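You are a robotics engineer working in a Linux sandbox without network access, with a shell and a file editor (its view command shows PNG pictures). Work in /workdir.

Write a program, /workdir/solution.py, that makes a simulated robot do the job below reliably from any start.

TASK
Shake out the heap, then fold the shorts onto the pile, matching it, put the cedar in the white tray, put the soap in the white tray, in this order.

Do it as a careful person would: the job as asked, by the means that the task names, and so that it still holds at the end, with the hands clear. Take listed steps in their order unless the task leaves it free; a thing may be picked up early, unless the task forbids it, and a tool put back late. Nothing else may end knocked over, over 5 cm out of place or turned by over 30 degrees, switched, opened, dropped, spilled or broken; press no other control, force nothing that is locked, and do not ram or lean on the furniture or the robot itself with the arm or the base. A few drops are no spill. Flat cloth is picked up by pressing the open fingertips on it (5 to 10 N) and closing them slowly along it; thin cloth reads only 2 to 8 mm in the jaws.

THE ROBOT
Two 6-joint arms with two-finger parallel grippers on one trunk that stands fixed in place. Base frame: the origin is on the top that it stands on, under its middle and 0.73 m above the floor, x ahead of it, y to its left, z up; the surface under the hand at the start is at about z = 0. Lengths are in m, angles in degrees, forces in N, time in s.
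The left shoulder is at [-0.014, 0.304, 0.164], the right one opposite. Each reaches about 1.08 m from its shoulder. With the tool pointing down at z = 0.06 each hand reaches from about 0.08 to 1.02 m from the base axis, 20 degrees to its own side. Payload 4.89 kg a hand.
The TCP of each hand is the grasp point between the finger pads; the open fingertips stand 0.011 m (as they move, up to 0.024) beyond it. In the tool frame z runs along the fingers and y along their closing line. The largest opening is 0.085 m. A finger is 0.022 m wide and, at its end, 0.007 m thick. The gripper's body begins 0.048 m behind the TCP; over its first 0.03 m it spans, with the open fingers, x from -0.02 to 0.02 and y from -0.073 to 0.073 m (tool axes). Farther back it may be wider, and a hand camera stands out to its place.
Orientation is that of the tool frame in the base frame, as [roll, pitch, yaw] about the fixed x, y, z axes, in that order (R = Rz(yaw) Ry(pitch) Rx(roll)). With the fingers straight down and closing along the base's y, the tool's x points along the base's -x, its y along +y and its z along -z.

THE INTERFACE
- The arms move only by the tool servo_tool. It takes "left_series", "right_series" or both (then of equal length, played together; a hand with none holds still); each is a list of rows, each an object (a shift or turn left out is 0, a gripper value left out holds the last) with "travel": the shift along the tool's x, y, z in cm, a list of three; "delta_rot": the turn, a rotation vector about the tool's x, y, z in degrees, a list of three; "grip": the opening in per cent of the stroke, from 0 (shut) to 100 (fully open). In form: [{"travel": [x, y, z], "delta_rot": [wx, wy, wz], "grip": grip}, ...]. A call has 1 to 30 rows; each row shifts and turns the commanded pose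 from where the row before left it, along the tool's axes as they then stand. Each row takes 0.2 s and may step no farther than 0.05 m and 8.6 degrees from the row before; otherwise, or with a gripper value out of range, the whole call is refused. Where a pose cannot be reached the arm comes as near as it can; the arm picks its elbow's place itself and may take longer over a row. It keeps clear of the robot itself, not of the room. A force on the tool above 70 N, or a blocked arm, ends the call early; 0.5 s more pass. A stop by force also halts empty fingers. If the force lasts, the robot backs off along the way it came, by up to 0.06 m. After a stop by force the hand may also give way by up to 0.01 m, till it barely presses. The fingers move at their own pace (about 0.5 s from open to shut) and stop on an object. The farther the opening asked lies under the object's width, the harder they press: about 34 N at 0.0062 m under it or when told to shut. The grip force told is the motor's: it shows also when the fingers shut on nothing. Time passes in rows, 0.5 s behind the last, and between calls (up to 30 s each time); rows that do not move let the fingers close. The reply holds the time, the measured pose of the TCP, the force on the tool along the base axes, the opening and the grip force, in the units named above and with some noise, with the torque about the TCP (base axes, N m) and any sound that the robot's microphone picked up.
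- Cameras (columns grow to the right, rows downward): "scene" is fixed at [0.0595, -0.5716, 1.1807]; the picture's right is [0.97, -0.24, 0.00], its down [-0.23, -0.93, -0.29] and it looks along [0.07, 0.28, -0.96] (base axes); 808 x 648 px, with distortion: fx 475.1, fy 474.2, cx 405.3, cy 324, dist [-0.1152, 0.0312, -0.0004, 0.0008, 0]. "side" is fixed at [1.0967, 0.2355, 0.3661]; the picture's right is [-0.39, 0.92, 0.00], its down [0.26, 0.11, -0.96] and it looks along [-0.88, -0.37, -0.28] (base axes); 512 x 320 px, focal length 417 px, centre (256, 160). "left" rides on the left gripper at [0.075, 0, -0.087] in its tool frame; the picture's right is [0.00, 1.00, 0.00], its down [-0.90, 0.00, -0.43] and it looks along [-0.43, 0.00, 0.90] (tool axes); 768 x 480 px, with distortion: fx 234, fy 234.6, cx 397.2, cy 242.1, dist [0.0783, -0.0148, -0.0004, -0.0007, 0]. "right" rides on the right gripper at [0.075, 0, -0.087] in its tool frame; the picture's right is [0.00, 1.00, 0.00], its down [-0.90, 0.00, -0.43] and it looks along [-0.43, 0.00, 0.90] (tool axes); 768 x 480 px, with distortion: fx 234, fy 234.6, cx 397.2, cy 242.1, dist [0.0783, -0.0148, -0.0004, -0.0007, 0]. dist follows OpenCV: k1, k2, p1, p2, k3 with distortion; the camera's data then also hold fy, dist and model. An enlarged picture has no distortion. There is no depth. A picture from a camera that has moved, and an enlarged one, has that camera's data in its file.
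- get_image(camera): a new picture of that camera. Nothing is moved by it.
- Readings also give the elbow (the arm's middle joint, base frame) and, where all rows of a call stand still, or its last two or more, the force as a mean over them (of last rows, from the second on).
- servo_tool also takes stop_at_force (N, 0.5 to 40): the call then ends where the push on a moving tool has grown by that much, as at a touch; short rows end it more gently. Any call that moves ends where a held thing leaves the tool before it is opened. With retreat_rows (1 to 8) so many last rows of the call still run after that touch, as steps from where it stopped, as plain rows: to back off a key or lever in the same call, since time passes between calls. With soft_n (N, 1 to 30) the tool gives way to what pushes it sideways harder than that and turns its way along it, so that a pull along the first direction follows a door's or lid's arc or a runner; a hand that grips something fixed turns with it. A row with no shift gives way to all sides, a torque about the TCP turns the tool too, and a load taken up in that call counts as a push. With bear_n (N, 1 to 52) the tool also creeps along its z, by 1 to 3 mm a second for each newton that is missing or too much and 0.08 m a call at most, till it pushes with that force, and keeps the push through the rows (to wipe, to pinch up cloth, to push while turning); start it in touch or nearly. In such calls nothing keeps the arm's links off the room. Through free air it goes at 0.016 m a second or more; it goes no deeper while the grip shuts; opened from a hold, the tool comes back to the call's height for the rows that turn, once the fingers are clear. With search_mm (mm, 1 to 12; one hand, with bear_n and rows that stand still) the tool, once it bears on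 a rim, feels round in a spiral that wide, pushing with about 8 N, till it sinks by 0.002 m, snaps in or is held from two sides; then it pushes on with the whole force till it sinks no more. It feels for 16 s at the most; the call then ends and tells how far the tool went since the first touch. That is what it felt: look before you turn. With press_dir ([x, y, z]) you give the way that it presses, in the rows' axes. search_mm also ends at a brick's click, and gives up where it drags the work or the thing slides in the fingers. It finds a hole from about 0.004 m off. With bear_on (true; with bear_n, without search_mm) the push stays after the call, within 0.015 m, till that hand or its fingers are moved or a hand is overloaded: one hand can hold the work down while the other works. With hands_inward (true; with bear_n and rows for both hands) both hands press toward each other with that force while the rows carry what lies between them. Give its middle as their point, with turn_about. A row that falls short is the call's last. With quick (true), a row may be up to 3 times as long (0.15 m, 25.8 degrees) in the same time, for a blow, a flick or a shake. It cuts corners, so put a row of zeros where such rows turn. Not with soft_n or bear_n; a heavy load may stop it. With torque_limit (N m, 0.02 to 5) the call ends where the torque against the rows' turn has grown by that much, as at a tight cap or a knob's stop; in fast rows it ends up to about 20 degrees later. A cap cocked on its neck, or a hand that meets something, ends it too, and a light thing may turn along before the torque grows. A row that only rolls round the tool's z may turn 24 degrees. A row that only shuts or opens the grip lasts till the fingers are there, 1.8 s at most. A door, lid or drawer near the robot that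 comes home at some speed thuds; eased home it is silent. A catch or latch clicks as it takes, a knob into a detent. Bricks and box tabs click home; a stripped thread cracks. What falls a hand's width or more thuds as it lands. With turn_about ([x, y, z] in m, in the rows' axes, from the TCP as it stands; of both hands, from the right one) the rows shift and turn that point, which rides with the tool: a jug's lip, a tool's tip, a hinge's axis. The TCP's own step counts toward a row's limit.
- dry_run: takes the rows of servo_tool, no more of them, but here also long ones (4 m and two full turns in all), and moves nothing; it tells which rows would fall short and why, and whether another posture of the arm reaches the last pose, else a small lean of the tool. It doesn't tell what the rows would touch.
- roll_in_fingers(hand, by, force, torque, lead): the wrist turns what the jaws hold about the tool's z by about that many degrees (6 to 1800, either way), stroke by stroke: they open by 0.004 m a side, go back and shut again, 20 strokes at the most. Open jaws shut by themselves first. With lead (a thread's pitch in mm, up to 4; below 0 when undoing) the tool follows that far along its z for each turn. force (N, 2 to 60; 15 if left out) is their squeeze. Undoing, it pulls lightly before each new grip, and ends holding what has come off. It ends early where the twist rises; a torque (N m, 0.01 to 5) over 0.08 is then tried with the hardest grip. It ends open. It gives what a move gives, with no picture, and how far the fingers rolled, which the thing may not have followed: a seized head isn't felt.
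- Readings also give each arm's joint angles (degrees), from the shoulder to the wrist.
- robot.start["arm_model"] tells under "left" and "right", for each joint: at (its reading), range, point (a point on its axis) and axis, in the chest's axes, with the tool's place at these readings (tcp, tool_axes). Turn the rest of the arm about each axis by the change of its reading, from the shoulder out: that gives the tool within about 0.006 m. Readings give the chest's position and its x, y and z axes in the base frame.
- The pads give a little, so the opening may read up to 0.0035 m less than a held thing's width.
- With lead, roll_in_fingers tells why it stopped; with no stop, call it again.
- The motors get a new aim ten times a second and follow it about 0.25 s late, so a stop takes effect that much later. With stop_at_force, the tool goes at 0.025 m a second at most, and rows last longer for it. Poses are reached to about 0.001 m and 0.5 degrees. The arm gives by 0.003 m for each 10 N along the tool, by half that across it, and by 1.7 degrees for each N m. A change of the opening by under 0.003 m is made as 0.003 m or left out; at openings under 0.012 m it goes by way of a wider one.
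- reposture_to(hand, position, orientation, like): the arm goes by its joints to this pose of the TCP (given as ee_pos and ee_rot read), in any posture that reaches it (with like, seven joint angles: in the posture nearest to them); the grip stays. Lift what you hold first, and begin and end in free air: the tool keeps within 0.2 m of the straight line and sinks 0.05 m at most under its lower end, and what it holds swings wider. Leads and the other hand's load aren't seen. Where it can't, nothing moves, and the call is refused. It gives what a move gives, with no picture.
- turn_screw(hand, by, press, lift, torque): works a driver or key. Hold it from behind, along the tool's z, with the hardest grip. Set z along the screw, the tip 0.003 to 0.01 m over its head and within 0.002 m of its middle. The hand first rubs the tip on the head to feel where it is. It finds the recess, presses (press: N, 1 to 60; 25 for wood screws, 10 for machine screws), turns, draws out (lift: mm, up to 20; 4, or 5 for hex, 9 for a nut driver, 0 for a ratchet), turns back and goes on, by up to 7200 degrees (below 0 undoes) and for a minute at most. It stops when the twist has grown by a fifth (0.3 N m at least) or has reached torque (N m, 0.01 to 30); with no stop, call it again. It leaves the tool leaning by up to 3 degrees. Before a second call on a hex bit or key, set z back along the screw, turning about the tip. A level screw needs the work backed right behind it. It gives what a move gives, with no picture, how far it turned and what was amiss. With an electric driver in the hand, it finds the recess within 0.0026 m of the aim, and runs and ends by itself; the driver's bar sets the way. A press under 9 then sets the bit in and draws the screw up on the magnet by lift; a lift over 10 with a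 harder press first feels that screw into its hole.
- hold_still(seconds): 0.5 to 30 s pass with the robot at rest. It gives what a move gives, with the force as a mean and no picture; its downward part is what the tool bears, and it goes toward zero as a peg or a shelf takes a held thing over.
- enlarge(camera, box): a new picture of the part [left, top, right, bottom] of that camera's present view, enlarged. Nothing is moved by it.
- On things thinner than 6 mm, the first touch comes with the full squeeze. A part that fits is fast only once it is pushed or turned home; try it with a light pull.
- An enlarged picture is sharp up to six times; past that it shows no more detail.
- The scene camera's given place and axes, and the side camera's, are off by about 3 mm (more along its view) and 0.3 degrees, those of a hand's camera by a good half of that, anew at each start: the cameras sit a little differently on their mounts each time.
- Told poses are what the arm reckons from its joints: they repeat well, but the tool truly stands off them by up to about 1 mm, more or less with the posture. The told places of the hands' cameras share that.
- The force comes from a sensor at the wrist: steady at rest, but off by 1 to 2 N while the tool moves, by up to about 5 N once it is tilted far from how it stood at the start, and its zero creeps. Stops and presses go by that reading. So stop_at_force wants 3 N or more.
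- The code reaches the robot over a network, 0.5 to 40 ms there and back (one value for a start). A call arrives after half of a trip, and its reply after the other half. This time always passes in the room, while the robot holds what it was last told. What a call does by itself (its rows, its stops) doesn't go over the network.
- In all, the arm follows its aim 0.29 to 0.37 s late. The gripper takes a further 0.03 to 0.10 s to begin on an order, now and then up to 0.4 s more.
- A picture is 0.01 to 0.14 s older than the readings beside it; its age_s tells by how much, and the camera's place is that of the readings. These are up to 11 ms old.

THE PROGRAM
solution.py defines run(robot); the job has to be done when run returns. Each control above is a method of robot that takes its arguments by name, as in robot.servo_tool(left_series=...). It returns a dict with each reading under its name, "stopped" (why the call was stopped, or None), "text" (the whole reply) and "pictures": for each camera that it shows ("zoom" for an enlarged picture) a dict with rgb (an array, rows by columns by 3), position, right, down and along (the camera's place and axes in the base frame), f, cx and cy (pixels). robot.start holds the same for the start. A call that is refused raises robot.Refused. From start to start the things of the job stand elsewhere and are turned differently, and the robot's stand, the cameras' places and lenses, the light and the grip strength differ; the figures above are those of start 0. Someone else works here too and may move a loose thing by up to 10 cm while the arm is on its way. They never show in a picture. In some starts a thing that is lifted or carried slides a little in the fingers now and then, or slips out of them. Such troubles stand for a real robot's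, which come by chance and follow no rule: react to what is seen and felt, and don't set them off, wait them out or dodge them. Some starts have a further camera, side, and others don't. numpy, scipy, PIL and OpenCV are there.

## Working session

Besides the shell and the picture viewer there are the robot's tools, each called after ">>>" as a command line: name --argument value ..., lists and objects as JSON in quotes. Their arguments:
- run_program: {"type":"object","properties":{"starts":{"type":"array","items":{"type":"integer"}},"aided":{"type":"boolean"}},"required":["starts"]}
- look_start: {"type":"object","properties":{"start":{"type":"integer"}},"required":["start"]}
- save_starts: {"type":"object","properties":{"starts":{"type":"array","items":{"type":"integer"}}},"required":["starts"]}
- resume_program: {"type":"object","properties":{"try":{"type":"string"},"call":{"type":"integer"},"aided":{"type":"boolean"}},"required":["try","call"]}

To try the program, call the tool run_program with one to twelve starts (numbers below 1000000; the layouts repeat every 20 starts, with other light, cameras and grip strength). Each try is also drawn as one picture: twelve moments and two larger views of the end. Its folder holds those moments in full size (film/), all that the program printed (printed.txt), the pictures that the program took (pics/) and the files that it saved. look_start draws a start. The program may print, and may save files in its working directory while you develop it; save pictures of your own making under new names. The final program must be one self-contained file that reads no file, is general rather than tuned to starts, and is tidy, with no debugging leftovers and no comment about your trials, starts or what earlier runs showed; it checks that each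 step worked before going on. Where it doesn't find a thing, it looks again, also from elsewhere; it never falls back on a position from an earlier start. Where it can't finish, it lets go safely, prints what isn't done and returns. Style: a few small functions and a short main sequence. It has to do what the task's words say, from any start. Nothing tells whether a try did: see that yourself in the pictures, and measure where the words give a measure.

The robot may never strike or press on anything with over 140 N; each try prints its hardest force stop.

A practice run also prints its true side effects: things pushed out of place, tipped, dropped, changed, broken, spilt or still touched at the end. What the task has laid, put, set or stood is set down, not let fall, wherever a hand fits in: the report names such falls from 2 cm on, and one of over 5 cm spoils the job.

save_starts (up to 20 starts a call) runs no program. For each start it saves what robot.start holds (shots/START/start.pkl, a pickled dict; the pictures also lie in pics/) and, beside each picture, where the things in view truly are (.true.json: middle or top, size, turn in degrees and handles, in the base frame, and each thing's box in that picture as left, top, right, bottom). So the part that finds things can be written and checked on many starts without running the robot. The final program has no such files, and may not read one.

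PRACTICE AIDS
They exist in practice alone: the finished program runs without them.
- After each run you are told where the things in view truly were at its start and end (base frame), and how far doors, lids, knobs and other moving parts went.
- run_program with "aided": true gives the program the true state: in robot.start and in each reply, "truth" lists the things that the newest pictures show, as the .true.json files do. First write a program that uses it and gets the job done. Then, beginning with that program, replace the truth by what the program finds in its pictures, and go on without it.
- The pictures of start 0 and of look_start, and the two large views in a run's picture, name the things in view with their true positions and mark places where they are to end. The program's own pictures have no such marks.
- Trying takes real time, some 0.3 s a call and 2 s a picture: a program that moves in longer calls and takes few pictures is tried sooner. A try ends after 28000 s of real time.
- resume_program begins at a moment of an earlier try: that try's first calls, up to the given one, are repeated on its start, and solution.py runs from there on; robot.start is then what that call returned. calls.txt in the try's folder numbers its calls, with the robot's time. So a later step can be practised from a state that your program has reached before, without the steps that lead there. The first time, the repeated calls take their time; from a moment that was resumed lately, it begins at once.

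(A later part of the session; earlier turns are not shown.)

>>> run_program --starts '[608,628,648,668,602,622,619,609,613,600,604,615]' --aided true

```text
start 608: the program ran to its end; ended at 8 s after 8 calls; force stops 0; side effects: none; picture: runs/035_start608/film.png
truly, at the start (base frame, m): green shorts middle [0.299, -0.319, 0.033], its own corners (two of the hem, then the upper outer ends) [[0.253, -0.309, 0.001], [0.262, -0.438, 0.001], [0.367, -0.437, 0.006], [0.392, -0.289, 0.002]], the middle of its top edge [0.319, -0.395, 0.001], 18% lying open; cedar middle [0.467, -0.05, 0.02], turned 93.0 degrees; cedar dish top [0.479, 0.164, 0.012], turned 87.0 degrees; soap middle [0.471, 0.03, 0.018], turned 78.0 degrees; white tray middle [0.479, 0.164, 0.017], turned 87.0 degrees; linen board middle [0.317, 0.078, 0.004], turned 87.0 degrees; folded orange shorts middle [0.265, 0.085, 0.032], turned 88.0 degrees; folded orange shorts middle [0.285, 0.084, 0.016], turned 85.0 degrees
truly, at the end (base frame, m): green shorts middle [0.299, -0.319, 0.033], its own corners (two of the hem, then the upper outer ends) [[0.253, -0.309, 0.001], [0.262, -0.438, 0.001], [0.367, -0.437, 0.006], [0.392, -0.289, 0.002]], the middle of its top edge [0.319, -0.395, 0.001], 18% lying open; cedar middle [0.467, -0.05, 0.02], turned 93.0 degrees; cedar dish top [0.479, 0.164, 0.012], turned 87.0 degrees; soap middle [0.471, 0.03, 0.018], turned 78.0 degrees; white tray middle [0.479, 0.164, 0.017], turned 87.0 degrees; linen board middle [0.317, 0.078, 0.004], turned 87.0 degrees; folded orange shorts middle [0.265, 0.085, 0.032], turned 88.0 degrees; folded orange shorts middle [0.285, 0.084, 0.016], turned 85.0 degrees
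edge 0.567 heap 0.052 pile [ 1. -1.] 0 cedar [1. 0.] tray [ 0. -1.] soap [ 1. -1.] tray [ 0. -1.]

start 628: the program ran to its end; ended at 8 s after 8 calls; force stops 0; side effects: none; picture: runs/035_start628/film.png
truly, at the start (base frame, m): green shorts middle [0.299, -0.319, 0.033], its own corners (two of the hem, then the upper outer ends) [[0.253, -0.309, 0.001], [0.262, -0.438, 0.001], [0.367, -0.437, 0.006], [0.392, -0.289, 0.002]], the middle of its top edge [0.319, -0.395, 0.001], 18% lying open; cedar middle [0.467, -0.05, 0.02], turned 93.0 degrees; cedar dish top [0.479, 0.164, 0.012], turned 87.0 degrees; soap middle [0.471, 0.03, 0.018], turned 78.0 degrees; folded orange shorts middle [0.265, 0.085, 0.032], turned 88.0 degrees; folded orange shorts middle [0.285, 0.084, 0.016], turned 85.0 degrees; linen board middle [0.317, 0.078, 0.004], turned 87.0 degrees; white tray middle [0.479, 0.164, 0.017], turned 87.0 degrees
truly, at the end (base frame, m): green shorts middle [0.299, -0.319, 0.033], its own corners (two of the hem, then the upper outer ends) [[0.253, -0.309, 0.001], [0.262, -0.438, 0.001], [0.367, -0.437, 0.006], [0.392, -0.289, 0.002]], the middle of its top edge [0.319, -0.395, 0.001], 18% lying open; cedar middle [0.467, -0.05, 0.02], turned 93.0 degrees; cedar dish top [0.479, 0.164, 0.012], turned 87.0 degrees; soap middle [0.471, 0.03, 0.018], turned 78.0 degrees; white tray middle [0.479, 0.164, 0.017], turned 87.0 degrees; linen board middle [0.317, 0.078, 0.004], turned 87.0 degrees; folded orange shorts middle [0.265, 0.085, 0.032], turned 88.0 degrees; folded orange shorts middle [0.285, 0.084, 0.016], turned 85.0 degrees
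edge 0.565 heap 0.051 pile [-1. -2.] 0 cedar [-2. -1.] tray [-1. -3.] soap [ 0. -2.] tray [-1. -3.]

start 648: the program ran to its end; ended at 9 s after 8 calls; force stops 0; side effects: none; picture: runs/035_start648/film.png
truly, at the start (base frame, m): green shorts middle [0.299, -0.319, 0.033], its own corners (two of the hem, then the upper outer ends) [[0.253, -0.309, 0.001], [0.262, -0.438, 0.001], [0.367, -0.437, 0.006], [0.392, -0.289, 0.002]], the middle of its top edge [0.319, -0.395, 0.001], 18% lying open; cedar middle [0.467, -0.05, 0.02], turned 93.0 degrees; cedar dish top [0.479, 0.164, 0.012], turned 87.0 degrees; soap middle [0.471, 0.03, 0.018], turned 78.0 degrees; folded orange shorts middle [0.265, 0.085, 0.032], turned 88.0 degrees; folded orange shorts middle [0.285, 0.084, 0.016], turned 85.0 degrees; linen board middle [0.317, 0.078, 0.004], turned 87.0 degrees; white tray middle [0.479, 0.164, 0.017], turned 87.0 degrees
truly, at the end (base frame, m): green shorts middle [0.299, -0.319, 0.033], its own corners (two of the hem, then the upper outer ends) [[0.253, -0.309, 0.001], [0.262, -0.438, 0.001], [0.367, -0.437, 0.006], [0.392, -0.289, 0.002]], the middle of its top edge [0.319, -0.395, 0.001], 18% lying open; cedar middle [0.467, -0.05, 0.02], turned 93.0 degrees; cedar dish top [0.479, 0.164, 0.012], turned 87.0 degrees; soap middle [0.471, 0.03, 0.018], turned 78.0 degrees; white tray middle [0.479, 0.164, 0.017], turned 87.0 degrees; linen board middle [0.317, 0.078, 0.004], turned 87.0 degrees; folded orange shorts middle [0.265, 0.085, 0.032], turned 88.0 degrees; folded orange shorts middle [0.285, 0.084, 0.016], turned 85.0 degrees
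edge 0.566 heap 0.051 pile [-2.  1.] 0 cedar [-2.  1.] tray [-1. -0.] soap [ 0. -0.] tray [-1. -0.]

start 668: the program ran to its end; ended at 8 s after 8 calls; force stops 0; side effects: none; picture: runs/035_start668/film.png
truly, at the start (base frame, m): green shorts middle [0.299, -0.319, 0.033], its own corners (two of the hem, then the upper outer ends) [[0.253, -0.309, 0.001], [0.262, -0.438, 0.001], [0.367, -0.437, 0.006], [0.392, -0.289, 0.002]], the middle of its top edge [0.319, -0.395, 0.001], 18% lying open; cedar middle [0.467, -0.05, 0.02], turned 93.0 degrees; cedar dish top [0.479, 0.164, 0.012], turned 87.0 degrees; soap middle [0.471, 0.03, 0.018], turned 78.0 degrees; white tray middle [0.479, 0.164, 0.017], turned 87.0 degrees; linen board middle [0.317, 0.078, 0.004], turned 87.0 degrees; folded orange shorts middle [0.265, 0.085, 0.032], turned 88.0 degrees; folded orange shorts middle [0.285, 0.084, 0.016], turned 85.0 degrees
truly, at the end (base frame, m): green shorts middle [0.299, -0.319, 0.033], its own corners (two of the hem, then the upper outer ends) [[0.253, -0.309, 0.001], [0.262, -0.438, 0.001], [0.367, -0.437, 0.006], [0.392, -0.289, 0.002]], the middle of its top edge [0.319, -0.395, 0.001], 18% lying open; cedar middle [0.467, -0.05, 0.02], turned 93.0 degrees; cedar dish top [0.479, 0.164, 0.012], turned 87.0 degrees; soap middle [0.471, 0.03, 0.018], turned 78.0 degrees; white tray middle [0.479, 0.164, 0.017], turned 87.0 degrees; linen board middle [0.317, 0.078, 0.004], turned 87.0 degrees; folded orange shorts middle [0.265, 0.085, 0.032], turned 88.0 degrees; folded orange shorts middle [0.285, 0.084, 0.016], turned 85.0 degrees
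edge 0.565 heap 0.050 pile [0. 1.] 0 cedar [-0.  1.] tray [-1. -0.] soap [-0.  1.] tray [-2. -0.]

start 602: the program ran to its end; ended at 9 s after 8 calls; force stops 0; side effects: none; picture: runs/035_start602/film.png
truly, at the start (base frame, m): green shorts middle [0.311, -0.361, 0.033], its own corners (two of the hem, then the upper outer ends) [[0.357, -0.371, 0.001], [0.348, -0.242, 0.001], [0.243, -0.243, 0.006], [0.218, -0.391, 0.002]], the middle of its top edge [0.291, -0.285, 0.001], 18% lying open; cedar middle [0.488, 0.013, 0.02], turned 101.0 degrees; cedar dish top [0.468, 0.227, 0.012], turned 95.0 degrees; soap middle [0.48, 0.093, 0.018], turned 86.0 degrees; white tray middle [0.468, 0.227, 0.017], turned 95.0 degrees; linen board middle [0.32, 0.118, 0.004], turned 95.0 degrees; folded orange shorts middle [0.268, 0.117, 0.032], turned 97.0 degrees; folded orange shorts middle [0.286, 0.117, 0.016], turned 94.0 degrees
truly, at the end (base frame, m): green shorts middle [0.311, -0.361, 0.033], its own corners (two of the hem, then the upper outer ends) [[0.357, -0.371, 0.001], [0.348, -0.242, 0.001], [0.243, -0.243, 0.006], [0.218, -0.391, 0.002]], the middle of its top edge [0.291, -0.285, 0.001], 18% lying open; cedar middle [0.488, 0.013, 0.02], turned 101.0 degrees; cedar dish top [0.468, 0.227, 0.012], turned 95.0 degrees; soap middle [0.48, 0.093, 0.018], turned 86.0 degrees; white tray middle [0.468, 0.227, 0.017], turned 95.0 degrees; linen board middle [0.32, 0.118, 0.004], turned 95.0 degrees; folded orange shorts middle [0.268, 0.117, 0.032], turned 97.0 degrees; folded orange shorts middle [0.286, 0.117, 0.016], turned 94.0 degrees
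edge 0.565 heap 0.044 pile [ 1. -0.] -1 cedar [-0. -0.] tray [ 1. -1.] soap [ 1. -1.] tray [ 0. -1.]

start 622: the program ran to its end; ended at 8 s after 8 calls; force stops 0; side effects: none; picture: runs/035_start622/film.png
truly, at the start (base frame, m): green shorts middle [0.311, -0.361, 0.033], its own corners (two of the hem, then the upper outer ends) [[0.357, -0.371, 0.001], [0.348, -0.242, 0.001], [0.243, -0.243, 0.006], [0.218, -0.391, 0.002]], the middle of its top edge [0.291, -0.285, 0.001], 18% lying open; cedar middle [0.488, 0.013, 0.02], turned 101.0 degrees; cedar dish top [0.468, 0.227, 0.012], turned 95.0 degrees; soap middle [0.48, 0.093, 0.018], turned 86.0 degrees; folded orange shorts middle [0.268, 0.117, 0.032], turned 97.0 degrees; linen board middle [0.32, 0.118, 0.004], turned 95.0 degrees; folded orange shorts middle [0.286, 0.117, 0.016], turned 94.0 degrees; white tray middle [0.468, 0.227, 0.017], turned 95.0 degrees
truly, at the end (base frame, m): green shorts middle [0.311, -0.361, 0.033], its own corners (two of the hem, then the upper outer ends) [[0.357, -0.371, 0.001], [0.348, -0.242, 0.001], [0.243, -0.243, 0.006], [0.218, -0.391, 0.002]], the middle of its top edge [0.291, -0.285, 0.001], 18% lying open; cedar middle [0.488, 0.013, 0.02], turned 101.0 degrees; cedar dish top [0.468, 0.227, 0.012], turned 95.0 degrees; soap middle [0.48, 0.093, 0.018], turned 86.0 degrees; white tray middle [0.468, 0.227, 0.017], turned 95.0 degrees; linen board middle [0.32, 0.118, 0.004], turned 95.0 degrees; folded orange shorts middle [0.268, 0.117, 0.032], turned 97.0 degrees; folded orange shorts middle [0.286, 0.117, 0.016], turned 94.0 degrees
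edge 0.564 heap 0.046 pile [-1. -0.] 0 cedar [-2. -1.] tray [-2. -2.] soap [-1. -1.] tray [-2. -2.]

start 619: the program ran to its end; ended at 8 s after 8 calls; force stops 0; side effects: none; picture: runs/035_start619/film.png
truly, at the start (base frame, m): green shorts middle [0.299, -0.319, 0.033], its own corners (two of the hem, then the upper outer ends) [[0.253, -0.309, 0.001], [0.262, -0.438, 0.001], [0.367, -0.437, 0.006], [0.392, -0.289, 0.002]], the middle of its top edge [0.319, -0.395, 0.001], 18% lying open; cedar middle [0.489, 0.047, 0.02], turned 104.0 degrees; cedar dish top [0.459, 0.26, 0.012], turned 98.0 degrees; soap middle [0.478, 0.126, 0.018], turned 89.0 degrees; folded orange shorts middle [0.265, 0.14, 0.032], turned 99.0 degrees; folded orange shorts middle [0.282, 0.139, 0.016], turned 97.0 degrees; linen board middle [0.317, 0.144, 0.004], turned 98.0 degrees
truly, at the end (base frame, m): green shorts middle [0.299, -0.319, 0.033], its own corners (two of the hem, then the upper outer ends) [[0.253, -0.309, 0.001], [0.262, -0.438, 0.001], [0.367, -0.437, 0.006], [0.392, -0.289, 0.002]], the middle of its top edge [0.319, -0.395, 0.001], 18% lying open; cedar middle [0.489, 0.047, 0.02], turned 104.0 degrees; cedar dish top [0.459, 0.26, 0.012], turned 98.0 degrees; soap middle [0.478, 0.126, 0.018], turned 89.0 degrees; white tray middle [0.459, 0.26, 0.017], turned 98.0 degrees; linen board middle [0.317, 0.144, 0.004], turned 98.0 degrees; folded orange shorts middle [0.265, 0.14, 0.032], turned 99.0 degrees; folded orange shorts middle [0.282, 0.139, 0.016], turned 97.0 degrees
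edge 0.563 heap 0.051 pile [-3. -3.] 0 cedar [-3.  5.] tray [-1. -3.] soap [-0. -1.] tray [-1. -3.]

start 609: the program ran to its end; ended at 10 s after 8 calls; force stops 0; side effects: none; picture: runs/035_start609/film.png
truly, at the start (base frame, m): green shorts middle [0.299, -0.269, 0.033], its own corners (two of the hem, then the upper outer ends) [[0.253, -0.259, 0.001], [0.262, -0.388, 0.001], [0.367, -0.387, 0.006], [0.392, -0.239, 0.002]], the middle of its top edge [0.319, -0.345, 0.001], 18% lying open; cedar middle [0.464, 0.042, 0.02], turned 90.0 degrees; cedar dish top [0.487, 0.256, 0.012], turned 84.0 degrees; soap middle [0.472, 0.121, 0.018], turned 75.0 degrees; linen board middle [0.32, 0.178, 0.004], turned 84.0 degrees; folded orange shorts middle [0.269, 0.187, 0.032], turned 85.0 degrees; folded orange shorts middle [0.288, 0.181, 0.016], turned 83.0 degrees; white tray middle [0.487, 0.256, 0.017], turned 84.0 degrees
truly, at the end (base frame, m): green shorts middle [0.299, -0.269, 0.033], its own corners (two of the hem, then the upper outer ends) [[0.253, -0.259, 0.001], [0.262, -0.388, 0.001], [0.367, -0.387, 0.006], [0.392, -0.239, 0.002]], the middle of its top edge [0.319, -0.345, 0.001], 18% lying open; cedar middle [0.464, 0.042, 0.02], turned 90.0 degrees; cedar dish top [0.487, 0.256, 0.012], turned 84.0 degrees; soap middle [0.472, 0.121, 0.018], turned 75.0 degrees; white tray middle [0.487, 0.256, 0.017], turned 84.0 degrees; linen board middle [0.32, 0.178, 0.004], turned 84.0 degrees; folded orange shorts middle [0.269, 0.187, 0.032], turned 85.0 degrees; folded orange shorts middle [0.288, 0.181, 0.016], turned 83.0 degrees
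edge 0.564 heap 0.051 pile [-2.  0.] 0 cedar [-1. -2.] tray [-2. -1.] soap [-0.  0.] tray [-2. -0.]

start 613: the program ran to its end; ended at 8 s after 8 calls; force stops 0; side effects: none; picture: runs/035_start613/film.png
truly, at the start (base frame, m): green shorts middle [0.299, -0.269, 0.033], its own corners (two of the hem, then the upper outer ends) [[0.253, -0.259, 0.001], [0.262, -0.388, 0.001], [0.367, -0.387, 0.006], [0.392, -0.239, 0.002]], the middle of its top edge [0.319, -0.345, 0.001], 18% lying open; cedar middle [0.466, 0.002, 0.02], turned 93.0 degrees; cedar dish top [0.477, 0.217, 0.012], turned 87.0 degrees; soap middle [0.47, 0.082, 0.018], turned 78.0 degrees; folded orange shorts middle [0.264, 0.137, 0.032], turned 88.0 degrees; folded orange shorts middle [0.284, 0.136, 0.016], turned 86.0 degrees; linen board middle [0.316, 0.13, 0.004], turned 87.0 degrees; white tray middle [0.477, 0.217, 0.017], turned 87.0 degrees
truly, at the end (base frame, m): green shorts middle [0.299, -0.269, 0.033], its own corners (two of the hem, then the upper outer ends) [[0.253, -0.259, 0.001], [0.262, -0.388, 0.001], [0.367, -0.387, 0.006], [0.392, -0.239, 0.002]], the middle of its top edge [0.319, -0.345, 0.001], 18% lying open; cedar middle [0.466, 0.002, 0.02], turned 93.0 degrees; cedar dish top [0.477, 0.217, 0.012], turned 87.0 degrees; soap middle [0.47, 0.082, 0.018], turned 78.0 degrees; white tray middle [0.477, 0.217, 0.017], turned 87.0 degrees; linen board middle [0.316, 0.13, 0.004], turned 87.0 degrees; folded orange shorts middle [0.264, 0.137, 0.032], turned 88.0 degrees; folded orange shorts middle [0.284, 0.136, 0.016], turned 86.0 degrees
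edge 0.566 heap 0.051 pile [3. 1.] 1 cedar [2. 3.] tray [ 2. -0.] soap [3. 2.] tray [ 2. -0.]

start 600: the program ran to its end; ended at 12 s after 10 calls; force stops 0; side effects: none; picture: runs/035_start600/film.png
truly, at the start (base frame, m): green shorts middle [0.299, -0.319, 0.033], its own corners (two of the hem, then the upper outer ends) [[0.253, -0.309, 0.001], [0.262, -0.438, 0.001], [0.367, -0.437, 0.006], [0.392, -0.289, 0.002]], the middle of its top edge [0.319, -0.395, 0.001], 18% lying open; cedar middle [0.481, -0.028, 0.02], turned 100.0 degrees; cedar dish top [0.467, 0.186, 0.012], turned 94.0 degrees; soap middle [0.476, 0.052, 0.018], turned 85.0 degrees; folded orange shorts middle [0.264, 0.082, 0.032], turned 95.0 degrees; linen board middle [0.317, 0.082, 0.004], turned 94.0 degrees; folded orange shorts middle [0.283, 0.082, 0.016], turned 92.0 degrees; white tray middle [0.467, 0.186, 0.017], turned 94.0 degrees
truly, at the end (base frame, m): green shorts middle [0.299, -0.319, 0.033], its own corners (two of the hem, then the upper outer ends) [[0.253, -0.309, 0.001], [0.262, -0.438, 0.001], [0.367, -0.437, 0.006], [0.392, -0.289, 0.002]], the middle of its top edge [0.319, -0.395, 0.001], 18% lying open; cedar middle [0.481, -0.028, 0.02], turned 100.0 degrees; cedar dish top [0.467, 0.186, 0.012], turned 94.0 degrees; soap middle [0.476, 0.052, 0.018], turned 85.0 degrees; white tray middle [0.467, 0.186, 0.017], turned 94.0 degrees; linen board middle [0.317, 0.082, 0.004], turned 94.0 degrees; folded orange shorts middle [0.264, 0.082, 0.032], turned 95.0 degrees; folded orange shorts middle [0.283, 0.082, 0.016], turned 92.0 degrees
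edge 0.567 heap 0.050 pile [1. 1.] 0 cedar [-1.  0.] tray [-0. -1.] soap [-1.  0.] tray [-1. -1.]

start 604: the program ran to its end; ended at 9 s after 8 calls; force stops 0; side effects: none; picture: runs/035_start604/film.png
truly, at the start (base frame, m): green shorts middle [0.311, -0.361, 0.033], its own corners (two of the hem, then the upper outer ends) [[0.357, -0.371, 0.001], [0.348, -0.242, 0.001], [0.243, -0.243, 0.006], [0.218, -0.391, 0.002]], the middle of its top edge [0.291, -0.285, 0.001], 18% lying open; cedar middle [0.488, -0.019, 0.02], turned 101.0 degrees; cedar dish top [0.468, 0.195, 0.012], turned 95.0 degrees; soap middle [0.481, 0.061, 0.018], turned 86.0 degrees; folded orange shorts middle [0.268, 0.085, 0.032], turned 97.0 degrees; folded orange shorts middle [0.287, 0.085, 0.016], turned 94.0 degrees; linen board middle [0.321, 0.086, 0.004], turned 95.0 degrees; white tray middle [0.468, 0.195, 0.017], turned 95.0 degrees
truly, at the end (base frame, m): green shorts middle [0.311, -0.361, 0.033], its own corners (two of the hem, then the upper outer ends) [[0.357, -0.371, 0.001], [0.348, -0.242, 0.001], [0.243, -0.243, 0.006], [0.218, -0.391, 0.002]], the middle of its top edge [0.291, -0.285, 0.001], 18% lying open; cedar middle [0.488, -0.019, 0.02], turned 101.0 degrees; cedar dish top [0.468, 0.195, 0.012], turned 95.0 degrees; soap middle [0.481, 0.061, 0.018], turned 86.0 degrees; white tray middle [0.468, 0.195, 0.017], turned 95.0 degrees; linen board middle [0.321, 0.086, 0.004], turned 95.0 degrees; folded orange shorts middle [0.268, 0.085, 0.032], turned 97.0 degrees; folded orange shorts middle [0.287, 0.085, 0.016], turned 94.0 degrees
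edge 0.566 heap 0.045 pile [0. 2.] 0 cedar [-0.  1.] tray [-0.  1.] soap [ 0. -0.] tray [0. 1.]

start 615: the program ran to its end; ended at 10 s after 8 calls; force stops 0; side effects: none; picture: runs/035_start615/film.png
truly, at the start (base frame, m): green shorts middle [0.311, -0.311, 0.033], its own corners (two of the hem, then the upper outer ends) [[0.357, -0.321, 0.001], [0.348, -0.192, 0.001], [0.243, -0.193, 0.006], [0.218, -0.341, 0.002]], the middle of its top edge [0.291, -0.235, 0.001], 18% lying open; cedar middle [0.483, 0.063, 0.02], turned 102.0 degrees; cedar dish top [0.462, 0.277, 0.012], turned 96.0 degrees; soap middle [0.475, 0.142, 0.018], turned 87.0 degrees; folded orange shorts middle [0.263, 0.165, 0.032], turned 97.0 degrees; folded orange shorts middle [0.281, 0.165, 0.016], turned 94.0 degrees; linen board middle [0.315, 0.167, 0.004], turned 96.0 degrees
truly, at the end (base frame, m): green shorts middle [0.311, -0.311, 0.033], its own corners (two of the hem, then the upper outer ends) [[0.357, -0.321, 0.001], [0.348, -0.192, 0.001], [0.243, -0.193, 0.006], [0.218, -0.341, 0.002]], the middle of its top edge [0.291, -0.235, 0.001], 18% lying open; cedar middle [0.483, 0.063, 0.02], turned 102.0 degrees; cedar dish top [0.462, 0.277, 0.012], turned 96.0 degrees; soap middle [0.475, 0.142, 0.018], turned 87.0 degrees; white tray middle [0.462, 0.277, 0.017], turned 96.0 degrees; linen board middle [0.315, 0.167, 0.004], turned 96.0 degrees; folded orange shorts middle [0.263, 0.165, 0.032], turned 97.0 degrees; folded orange shorts middle [0.281, 0.165, 0.016], turned 94.0 degrees
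edge 0.562 heap 0.044 pile [2. 4.] 0 cedar [1. 3.] tray [1. 0.] soap [2. 2.] tray [2. 0.]
```

>>> run_program --starts '[508,701,703,705,707,710,712,717]' --aided true

```text
start 508: the program ran to its end; ended at 9 s after 8 calls; force stops 0; side effects: none; picture: runs/036_start508/film.png
truly, at the start (base frame, m): green shorts middle [0.299, -0.319, 0.033], its own corners (two of the hem, then the upper outer ends) [[0.253, -0.309, 0.001], [0.262, -0.438, 0.001], [0.367, -0.437, 0.006], [0.392, -0.289, 0.002]], the middle of its top edge [0.319, -0.395, 0.001], 18% lying open; cedar middle [0.467, -0.05, 0.02], turned 93.0 degrees; cedar dish top [0.479, 0.164, 0.012], turned 87.0 degrees; soap middle [0.471, 0.03, 0.018], turned 78.0 degrees; folded orange shorts middle [0.265, 0.085, 0.032], turned 88.0 degrees; folded orange shorts middle [0.285, 0.084, 0.016], turned 85.0 degrees; linen board middle [0.317, 0.078, 0.004], turned 87.0 degrees; white tray middle [0.479, 0.164, 0.017], turned 87.0 degrees
truly, at the end (base frame, m): green shorts middle [0.299, -0.319, 0.033], its own corners (two of the hem, then the upper outer ends) [[0.253, -0.309, 0.001], [0.262, -0.438, 0.001], [0.367, -0.437, 0.006], [0.392, -0.289, 0.002]], the middle of its top edge [0.319, -0.395, 0.001], 18% lying open; cedar middle [0.467, -0.05, 0.02], turned 93.0 degrees; cedar dish top [0.479, 0.164, 0.012], turned 87.0 degrees; soap middle [0.471, 0.03, 0.018], turned 78.0 degrees; white tray middle [0.479, 0.164, 0.017], turned 87.0 degrees; linen board middle [0.317, 0.078, 0.004], turned 87.0 degrees; folded orange shorts middle [0.265, 0.085, 0.032], turned 88.0 degrees; folded orange shorts middle [0.285, 0.084, 0.016], turned 85.0 degrees
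edge 0.567 heap 0.047 pile [-5.  1.] 0 cedar [-5.  3.] tray [-1.  1.] soap [-1. -1.] tray [-1.  1.]

start 701: the program ran to its end; ended at 10 s after 8 calls; force stops 0; side effects: none; picture: runs/036_start701/film.png
truly, at the start (base frame, m): green shorts middle [0.299, -0.319, 0.033], its own corners (two of the hem, then the upper outer ends) [[0.253, -0.309, 0.001], [0.262, -0.438, 0.001], [0.367, -0.437, 0.006], [0.392, -0.289, 0.002]], the middle of its top edge [0.319, -0.395, 0.001], 18% lying open; cedar middle [0.458, -0.009, 0.02], turned 89.0 degrees; cedar dish top [0.486, 0.204, 0.012], turned 83.0 degrees; soap middle [0.469, 0.07, 0.018], turned 74.0 degrees; folded orange shorts middle [0.267, 0.141, 0.032], turned 84.0 degrees; folded orange shorts middle [0.286, 0.133, 0.016], turned 81.0 degrees; linen board middle [0.318, 0.13, 0.004], turned 83.0 degrees; white tray middle [0.486, 0.204, 0.017], turned 83.0 degrees
truly, at the end (base frame, m): green shorts middle [0.299, -0.319, 0.033], its own corners (two of the hem, then the upper outer ends) [[0.253, -0.309, 0.001], [0.262, -0.438, 0.001], [0.367, -0.437, 0.006], [0.392, -0.289, 0.002]], the middle of its top edge [0.319, -0.395, 0.001], 18% lying open; cedar middle [0.458, -0.009, 0.02], turned 89.0 degrees; cedar dish top [0.486, 0.204, 0.012], turned 83.0 degrees; soap middle [0.469, 0.07, 0.018], turned 74.0 degrees; white tray middle [0.486, 0.204, 0.017], turned 83.0 degrees; linen board middle [0.318, 0.13, 0.004], turned 83.0 degrees; folded orange shorts middle [0.267, 0.141, 0.032], turned 84.0 degrees; folded orange shorts middle [0.286, 0.133, 0.016], turned 81.0 degrees
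edge 0.566 heap 0.050 pile [-1.  0.] 0 cedar [-1.  2.] tray [-1.  0.] soap [-2.  0.] tray [-2. -0.]

start 703: the program ran to its end; ended at 9 s after 8 calls; force stops 0; side effects: none; picture: runs/036_start703/film.png
truly, at the start (base frame, m): green shorts middle [0.311, -0.311, 0.033], its own corners (two of the hem, then the upper outer ends) [[0.357, -0.321, 0.001], [0.348, -0.192, 0.001], [0.243, -0.193, 0.006], [0.218, -0.341, 0.002]], the middle of its top edge [0.291, -0.235, 0.001], 18% lying open; cedar middle [0.466, -0.027, 0.02], turned 91.0 degrees; cedar dish top [0.483, 0.188, 0.012], turned 85.0 degrees; soap middle [0.472, 0.053, 0.018], turned 76.0 degrees; white tray middle [0.483, 0.188, 0.017], turned 85.0 degrees; linen board middle [0.319, 0.106, 0.004], turned 85.0 degrees; folded orange shorts middle [0.267, 0.113, 0.032], turned 87.0 degrees; folded orange shorts middle [0.288, 0.11, 0.016], turned 84.0 degrees
truly, at the end (base frame, m): green shorts middle [0.311, -0.311, 0.033], its own corners (two of the hem, then the upper outer ends) [[0.357, -0.321, 0.001], [0.348, -0.192, 0.001], [0.243, -0.193, 0.006], [0.218, -0.341, 0.002]], the middle of its top edge [0.291, -0.235, 0.001], 18% lying open; cedar middle [0.466, -0.027, 0.02], turned 91.0 degrees; cedar dish top [0.483, 0.188, 0.012], turned 85.0 degrees; soap middle [0.472, 0.053, 0.018], turned 76.0 degrees; white tray middle [0.483, 0.188, 0.017], turned 85.0 degrees; linen board middle [0.319, 0.106, 0.004], turned 85.0 degrees; folded orange shorts middle [0.267, 0.113, 0.032], turned 87.0 degrees; folded orange shorts middle [0.288, 0.11, 0.016], turned 84.0 degrees
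edge 0.562 heap 0.044 pile [1. 1.] 0 cedar [ 2. -1.] tray [ 0. -1.] soap [ 3. -0.] tray [ 1. -1.]

start 705: the program ran to its end; ended at 9 s after 8 calls; force stops 0; side effects: none; picture: runs/036_start705/film.png
truly, at the start (base frame, m): green shorts middle [0.311, -0.311, 0.033], its own corners (two of the hem, then the upper outer ends) [[0.357, -0.321, 0.001], [0.348, -0.192, 0.001], [0.243, -0.193, 0.006], [0.218, -0.341, 0.002]], the middle of its top edge [0.291, -0.235, 0.001], 18% lying open; cedar middle [0.491, 0.022, 0.02], turned 102.0 degrees; cedar dish top [0.469, 0.236, 0.012], turned 96.0 degrees; soap middle [0.483, 0.102, 0.018], turned 87.0 degrees; folded orange shorts middle [0.271, 0.124, 0.032], turned 97.0 degrees; folded orange shorts middle [0.289, 0.124, 0.016], turned 95.0 degrees; linen board middle [0.323, 0.126, 0.004], turned 96.0 degrees; white tray middle [0.469, 0.236, 0.017], turned 96.0 degrees
truly, at the end (base frame, m): green shorts middle [0.311, -0.311, 0.033], its own corners (two of the hem, then the upper outer ends) [[0.357, -0.321, 0.001], [0.348, -0.192, 0.001], [0.243, -0.193, 0.006], [0.218, -0.341, 0.002]], the middle of its top edge [0.291, -0.235, 0.001], 18% lying open; cedar middle [0.491, 0.022, 0.02], turned 102.0 degrees; cedar dish top [0.469, 0.236, 0.012], turned 96.0 degrees; soap middle [0.483, 0.102, 0.018], turned 87.0 degrees; white tray middle [0.469, 0.236, 0.017], turned 96.0 degrees; linen board middle [0.323, 0.126, 0.004], turned 96.0 degrees; folded orange shorts middle [0.271, 0.124, 0.032], turned 97.0 degrees; folded orange shorts middle [0.289, 0.124, 0.016], turned 95.0 degrees
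edge 0.566 heap 0.044 pile [-1.  2.] 0 cedar [-1.  2.] tray [-0.  1.] soap [-1.  1.] tray [-1.  1.]

start 707: the program ran to its end; ended at 9 s after 8 calls; force stops 0; side effects: none; picture: runs/036_start707/film.png
truly, at the start (base frame, m): green shorts middle [0.299, -0.269, 0.033], its own corners (two of the hem, then the upper outer ends) [[0.253, -0.259, 0.001], [0.262, -0.388, 0.001], [0.367, -0.387, 0.006], [0.392, -0.239, 0.002]], the middle of its top edge [0.319, -0.345, 0.001], 18% lying open; cedar middle [0.495, 0.019, 0.02], turned 104.0 degrees; cedar dish top [0.466, 0.232, 0.012], turned 98.0 degrees; soap middle [0.484, 0.098, 0.018], turned 89.0 degrees; folded orange shorts middle [0.271, 0.113, 0.032], turned 99.0 degrees; folded orange shorts middle [0.289, 0.112, 0.016], turned 96.0 degrees; linen board middle [0.323, 0.116, 0.004], turned 98.0 degrees; white tray middle [0.466, 0.232, 0.017], turned 98.0 degrees
truly, at the end (base frame, m): green shorts middle [0.299, -0.269, 0.033], its own corners (two of the hem, then the upper outer ends) [[0.253, -0.259, 0.001], [0.262, -0.388, 0.001], [0.367, -0.387, 0.006], [0.392, -0.239, 0.002]], the middle of its top edge [0.319, -0.345, 0.001], 18% lying open; cedar middle [0.495, 0.019, 0.02], turned 104.0 degrees; cedar dish top [0.466, 0.232, 0.012], turned 98.0 degrees; soap middle [0.484, 0.098, 0.018], turned 89.0 degrees; white tray middle [0.466, 0.232, 0.017], turned 98.0 degrees; linen board middle [0.323, 0.116, 0.004], turned 98.0 degrees; folded orange shorts middle [0.271, 0.113, 0.032], turned 99.0 degrees; folded orange shorts middle [0.289, 0.112, 0.016], turned 96.0 degrees
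edge 0.567 heap 0.053 pile [-2.  1.] 0 cedar [-2.  0.] tray [-3. -1.] soap [-2. -0.] tray [-3. -1.]

start 710: the program ran to its end; ended at 8 s after 8 calls; force stops 0; side effects: none; picture: runs/036_start710/film.png
truly, at the start (base frame, m): green shorts middle [0.311, -0.311, 0.033], its own corners (two of the hem, then the upper outer ends) [[0.357, -0.321, 0.001], [0.348, -0.192, 0.001], [0.243, -0.193, 0.006], [0.218, -0.341, 0.002]], the middle of its top edge [0.291, -0.235, 0.001], 18% lying open; cedar middle [0.466, 0.025, 0.02], turned 92.0 degrees; cedar dish top [0.48, 0.24, 0.012], turned 86.0 degrees; soap middle [0.471, 0.105, 0.018], turned 77.0 degrees; folded orange shorts middle [0.266, 0.163, 0.032], turned 87.0 degrees; folded orange shorts middle [0.286, 0.16, 0.016], turned 85.0 degrees; linen board middle [0.317, 0.156, 0.004], turned 86.0 degrees; white tray middle [0.48, 0.24, 0.017], turned 86.0 degrees
truly, at the end (base frame, m): green shorts middle [0.311, -0.311, 0.033], its own corners (two of the hem, then the upper outer ends) [[0.357, -0.321, 0.001], [0.348, -0.192, 0.001], [0.243, -0.193, 0.006], [0.218, -0.341, 0.002]], the middle of its top edge [0.291, -0.235, 0.001], 18% lying open; cedar middle [0.466, 0.025, 0.02], turned 92.0 degrees; cedar dish top [0.48, 0.24, 0.012], turned 86.0 degrees; soap middle [0.471, 0.105, 0.018], turned 77.0 degrees; white tray middle [0.48, 0.24, 0.017], turned 86.0 degrees; linen board middle [0.317, 0.156, 0.004], turned 86.0 degrees; folded orange shorts middle [0.266, 0.163, 0.032], turned 87.0 degrees; folded orange shorts middle [0.286, 0.16, 0.016], turned 85.0 degrees
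edge 0.568 heap 0.045 pile [-2. -1.] 0 cedar [-4.  2.] tray [-2. -2.] soap [-2. -1.] tray [-2. -2.]

start 712: the program ran to its end; ended at 9 s after 8 calls; force stops 0; side effects: none; picture: runs/036_start712/film.png
truly, at the start (base frame, m): green shorts middle [0.299, -0.269, 0.033], its own corners (two of the hem, then the upper outer ends) [[0.253, -0.259, 0.001], [0.262, -0.388, 0.001], [0.367, -0.387, 0.006], [0.392, -0.239, 0.002]], the middle of its top edge [0.319, -0.345, 0.001], 18% lying open; cedar middle [0.498, 0.062, 0.02], turned 103.0 degrees; cedar dish top [0.471, 0.276, 0.012], turned 97.0 degrees; soap middle [0.488, 0.142, 0.018], turned 88.0 degrees; folded orange shorts middle [0.275, 0.159, 0.032], turned 98.0 degrees; folded orange shorts middle [0.293, 0.159, 0.016], turned 96.0 degrees; linen board middle [0.327, 0.162, 0.004], turned 97.0 degrees
truly, at the end (base frame, m): green shorts middle [0.299, -0.269, 0.033], its own corners (two of the hem, then the upper outer ends) [[0.253, -0.259, 0.001], [0.262, -0.388, 0.001], [0.367, -0.387, 0.006], [0.392, -0.239, 0.002]], the middle of its top edge [0.319, -0.345, 0.001], 18% lying open; cedar middle [0.498, 0.062, 0.02], turned 103.0 degrees; cedar dish top [0.471, 0.276, 0.012], turned 97.0 degrees; soap middle [0.488, 0.142, 0.018], turned 88.0 degrees; white tray middle [0.471, 0.276, 0.017], turned 97.0 degrees; linen board middle [0.327, 0.162, 0.004], turned 97.0 degrees; folded orange shorts middle [0.275, 0.159, 0.032], turned 98.0 degrees; folded orange shorts middle [0.293, 0.159, 0.016], turned 96.0 degrees
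edge 0.562 heap 0.052 pile [ 3. -2.] 0 cedar [ 1. -2.] tray [ 1. -6.] soap [ 1. -4.] tray [ 1. -6.]

start 717: the program ran to its end; ended at 8 s after 8 calls; force stops 0; side effects: none; picture: runs/036_start717/film.png
truly, at the start (base frame, m): green shorts middle [0.299, -0.269, 0.033], its own corners (two of the hem, then the upper outer ends) [[0.253, -0.259, 0.001], [0.262, -0.388, 0.001], [0.367, -0.387, 0.006], [0.392, -0.239, 0.002]], the middle of its top edge [0.319, -0.345, 0.001], 18% lying open; cedar middle [0.457, -0.007, 0.02], turned 87.0 degrees; cedar dish top [0.49, 0.205, 0.012], turned 81.0 degrees; soap middle [0.47, 0.072, 0.018], turned 72.0 degrees; folded orange shorts middle [0.27, 0.147, 0.032], turned 82.0 degrees; folded orange shorts middle [0.287, 0.138, 0.016], turned 80.0 degrees; linen board middle [0.321, 0.135, 0.004], turned 81.0 degrees; white tray middle [0.49, 0.205, 0.017], turned 81.0 degrees
truly, at the end (base frame, m): green shorts middle [0.299, -0.269, 0.033], its own corners (two of the hem, then the upper outer ends) [[0.253, -0.259, 0.001], [0.262, -0.388, 0.001], [0.367, -0.387, 0.006], [0.392, -0.239, 0.002]], the middle of its top edge [0.319, -0.345, 0.001], 18% lying open; cedar middle [0.457, -0.007, 0.02], turned 87.0 degrees; cedar dish top [0.49, 0.205, 0.012], turned 81.0 degrees; soap middle [0.47, 0.072, 0.018], turned 72.0 degrees; white tray middle [0.49, 0.205, 0.017], turned 81.0 degrees; linen board middle [0.321, 0.135, 0.004], turned 81.0 degrees; folded orange shorts middle [0.27, 0.147, 0.032], turned 82.0 degrees; folded orange shorts middle [0.287, 0.138, 0.016], turned 80.0 degrees
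edge 0.566 heap 0.052 pile [-2.  3.] 0 cedar [-2.  5.] tray [-1.  2.] soap [-1.  3.] tray [-1.  2.]
```

```bash
cd /workdir/dev; cp prog.py ../solution.py; cat >> ../solution.py <<'EOF'


# Temporary: a practice try has to end before the deadline.
import time

_advance, _run, _began = advance, run, time.time()


def advance(arms, *arguments):
    if time.time() - _began > 7000 or arms.now["clock"] > 1600:
        raise TimeoutError
    return _advance(arms, *arguments)


def run(robot):
    try:
        _run(robot)
    except TimeoutError:
        print("Stopped by the practice time limit. Nothing is done.")
EOF
cd ..; python -c "import solution; print(solution.run, solution.advance)"; diff dev/prog_034.py dev/prog.py
```

```text
<function run at 0x7ff3e0fa0220> <function advance at 0x7ff3e0fa0180>
26a27
> SIDE_SEAM = np.array([(0.136, 0.117), (0.04, 0.094), (-0.061, 0.054)])  # runs across its top
274,275c275,279
<     """The middle and heading of the top of the pile: where its outline best follows the picture's edges."""
<     slopes = np.gradient(as_map(picture, 0.034), axis=(0, 1))
---
>     """The middle and heading of the top of the pile: where its outline and seam best follow the picture's edges."""
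>     image = as_map(picture, 0.034)
>     in_view = cv2.erode(np.uint8(image.sum(2) > 1), disc(0.012))
>     slopes = np.gradient(image, axis=(0, 1)) * in_view[..., None]
>     lines = [*zip(FOLDED, np.roll(FOLDED, 1, axis=0)), *zip(SIDE_SEAM, SIDE_SEAM[1:])]
279,280c283,284
<         score, outline = np.zeros((rows, columns), np.float32), corner + turned(FOLDED, yaw)
<         for a, b in zip(outline, np.roll(outline, 1, axis=0)):
---
>         score = np.zeros((rows, columns), np.float32)
>         for a, b in corner + turned(lines, yaw):
```

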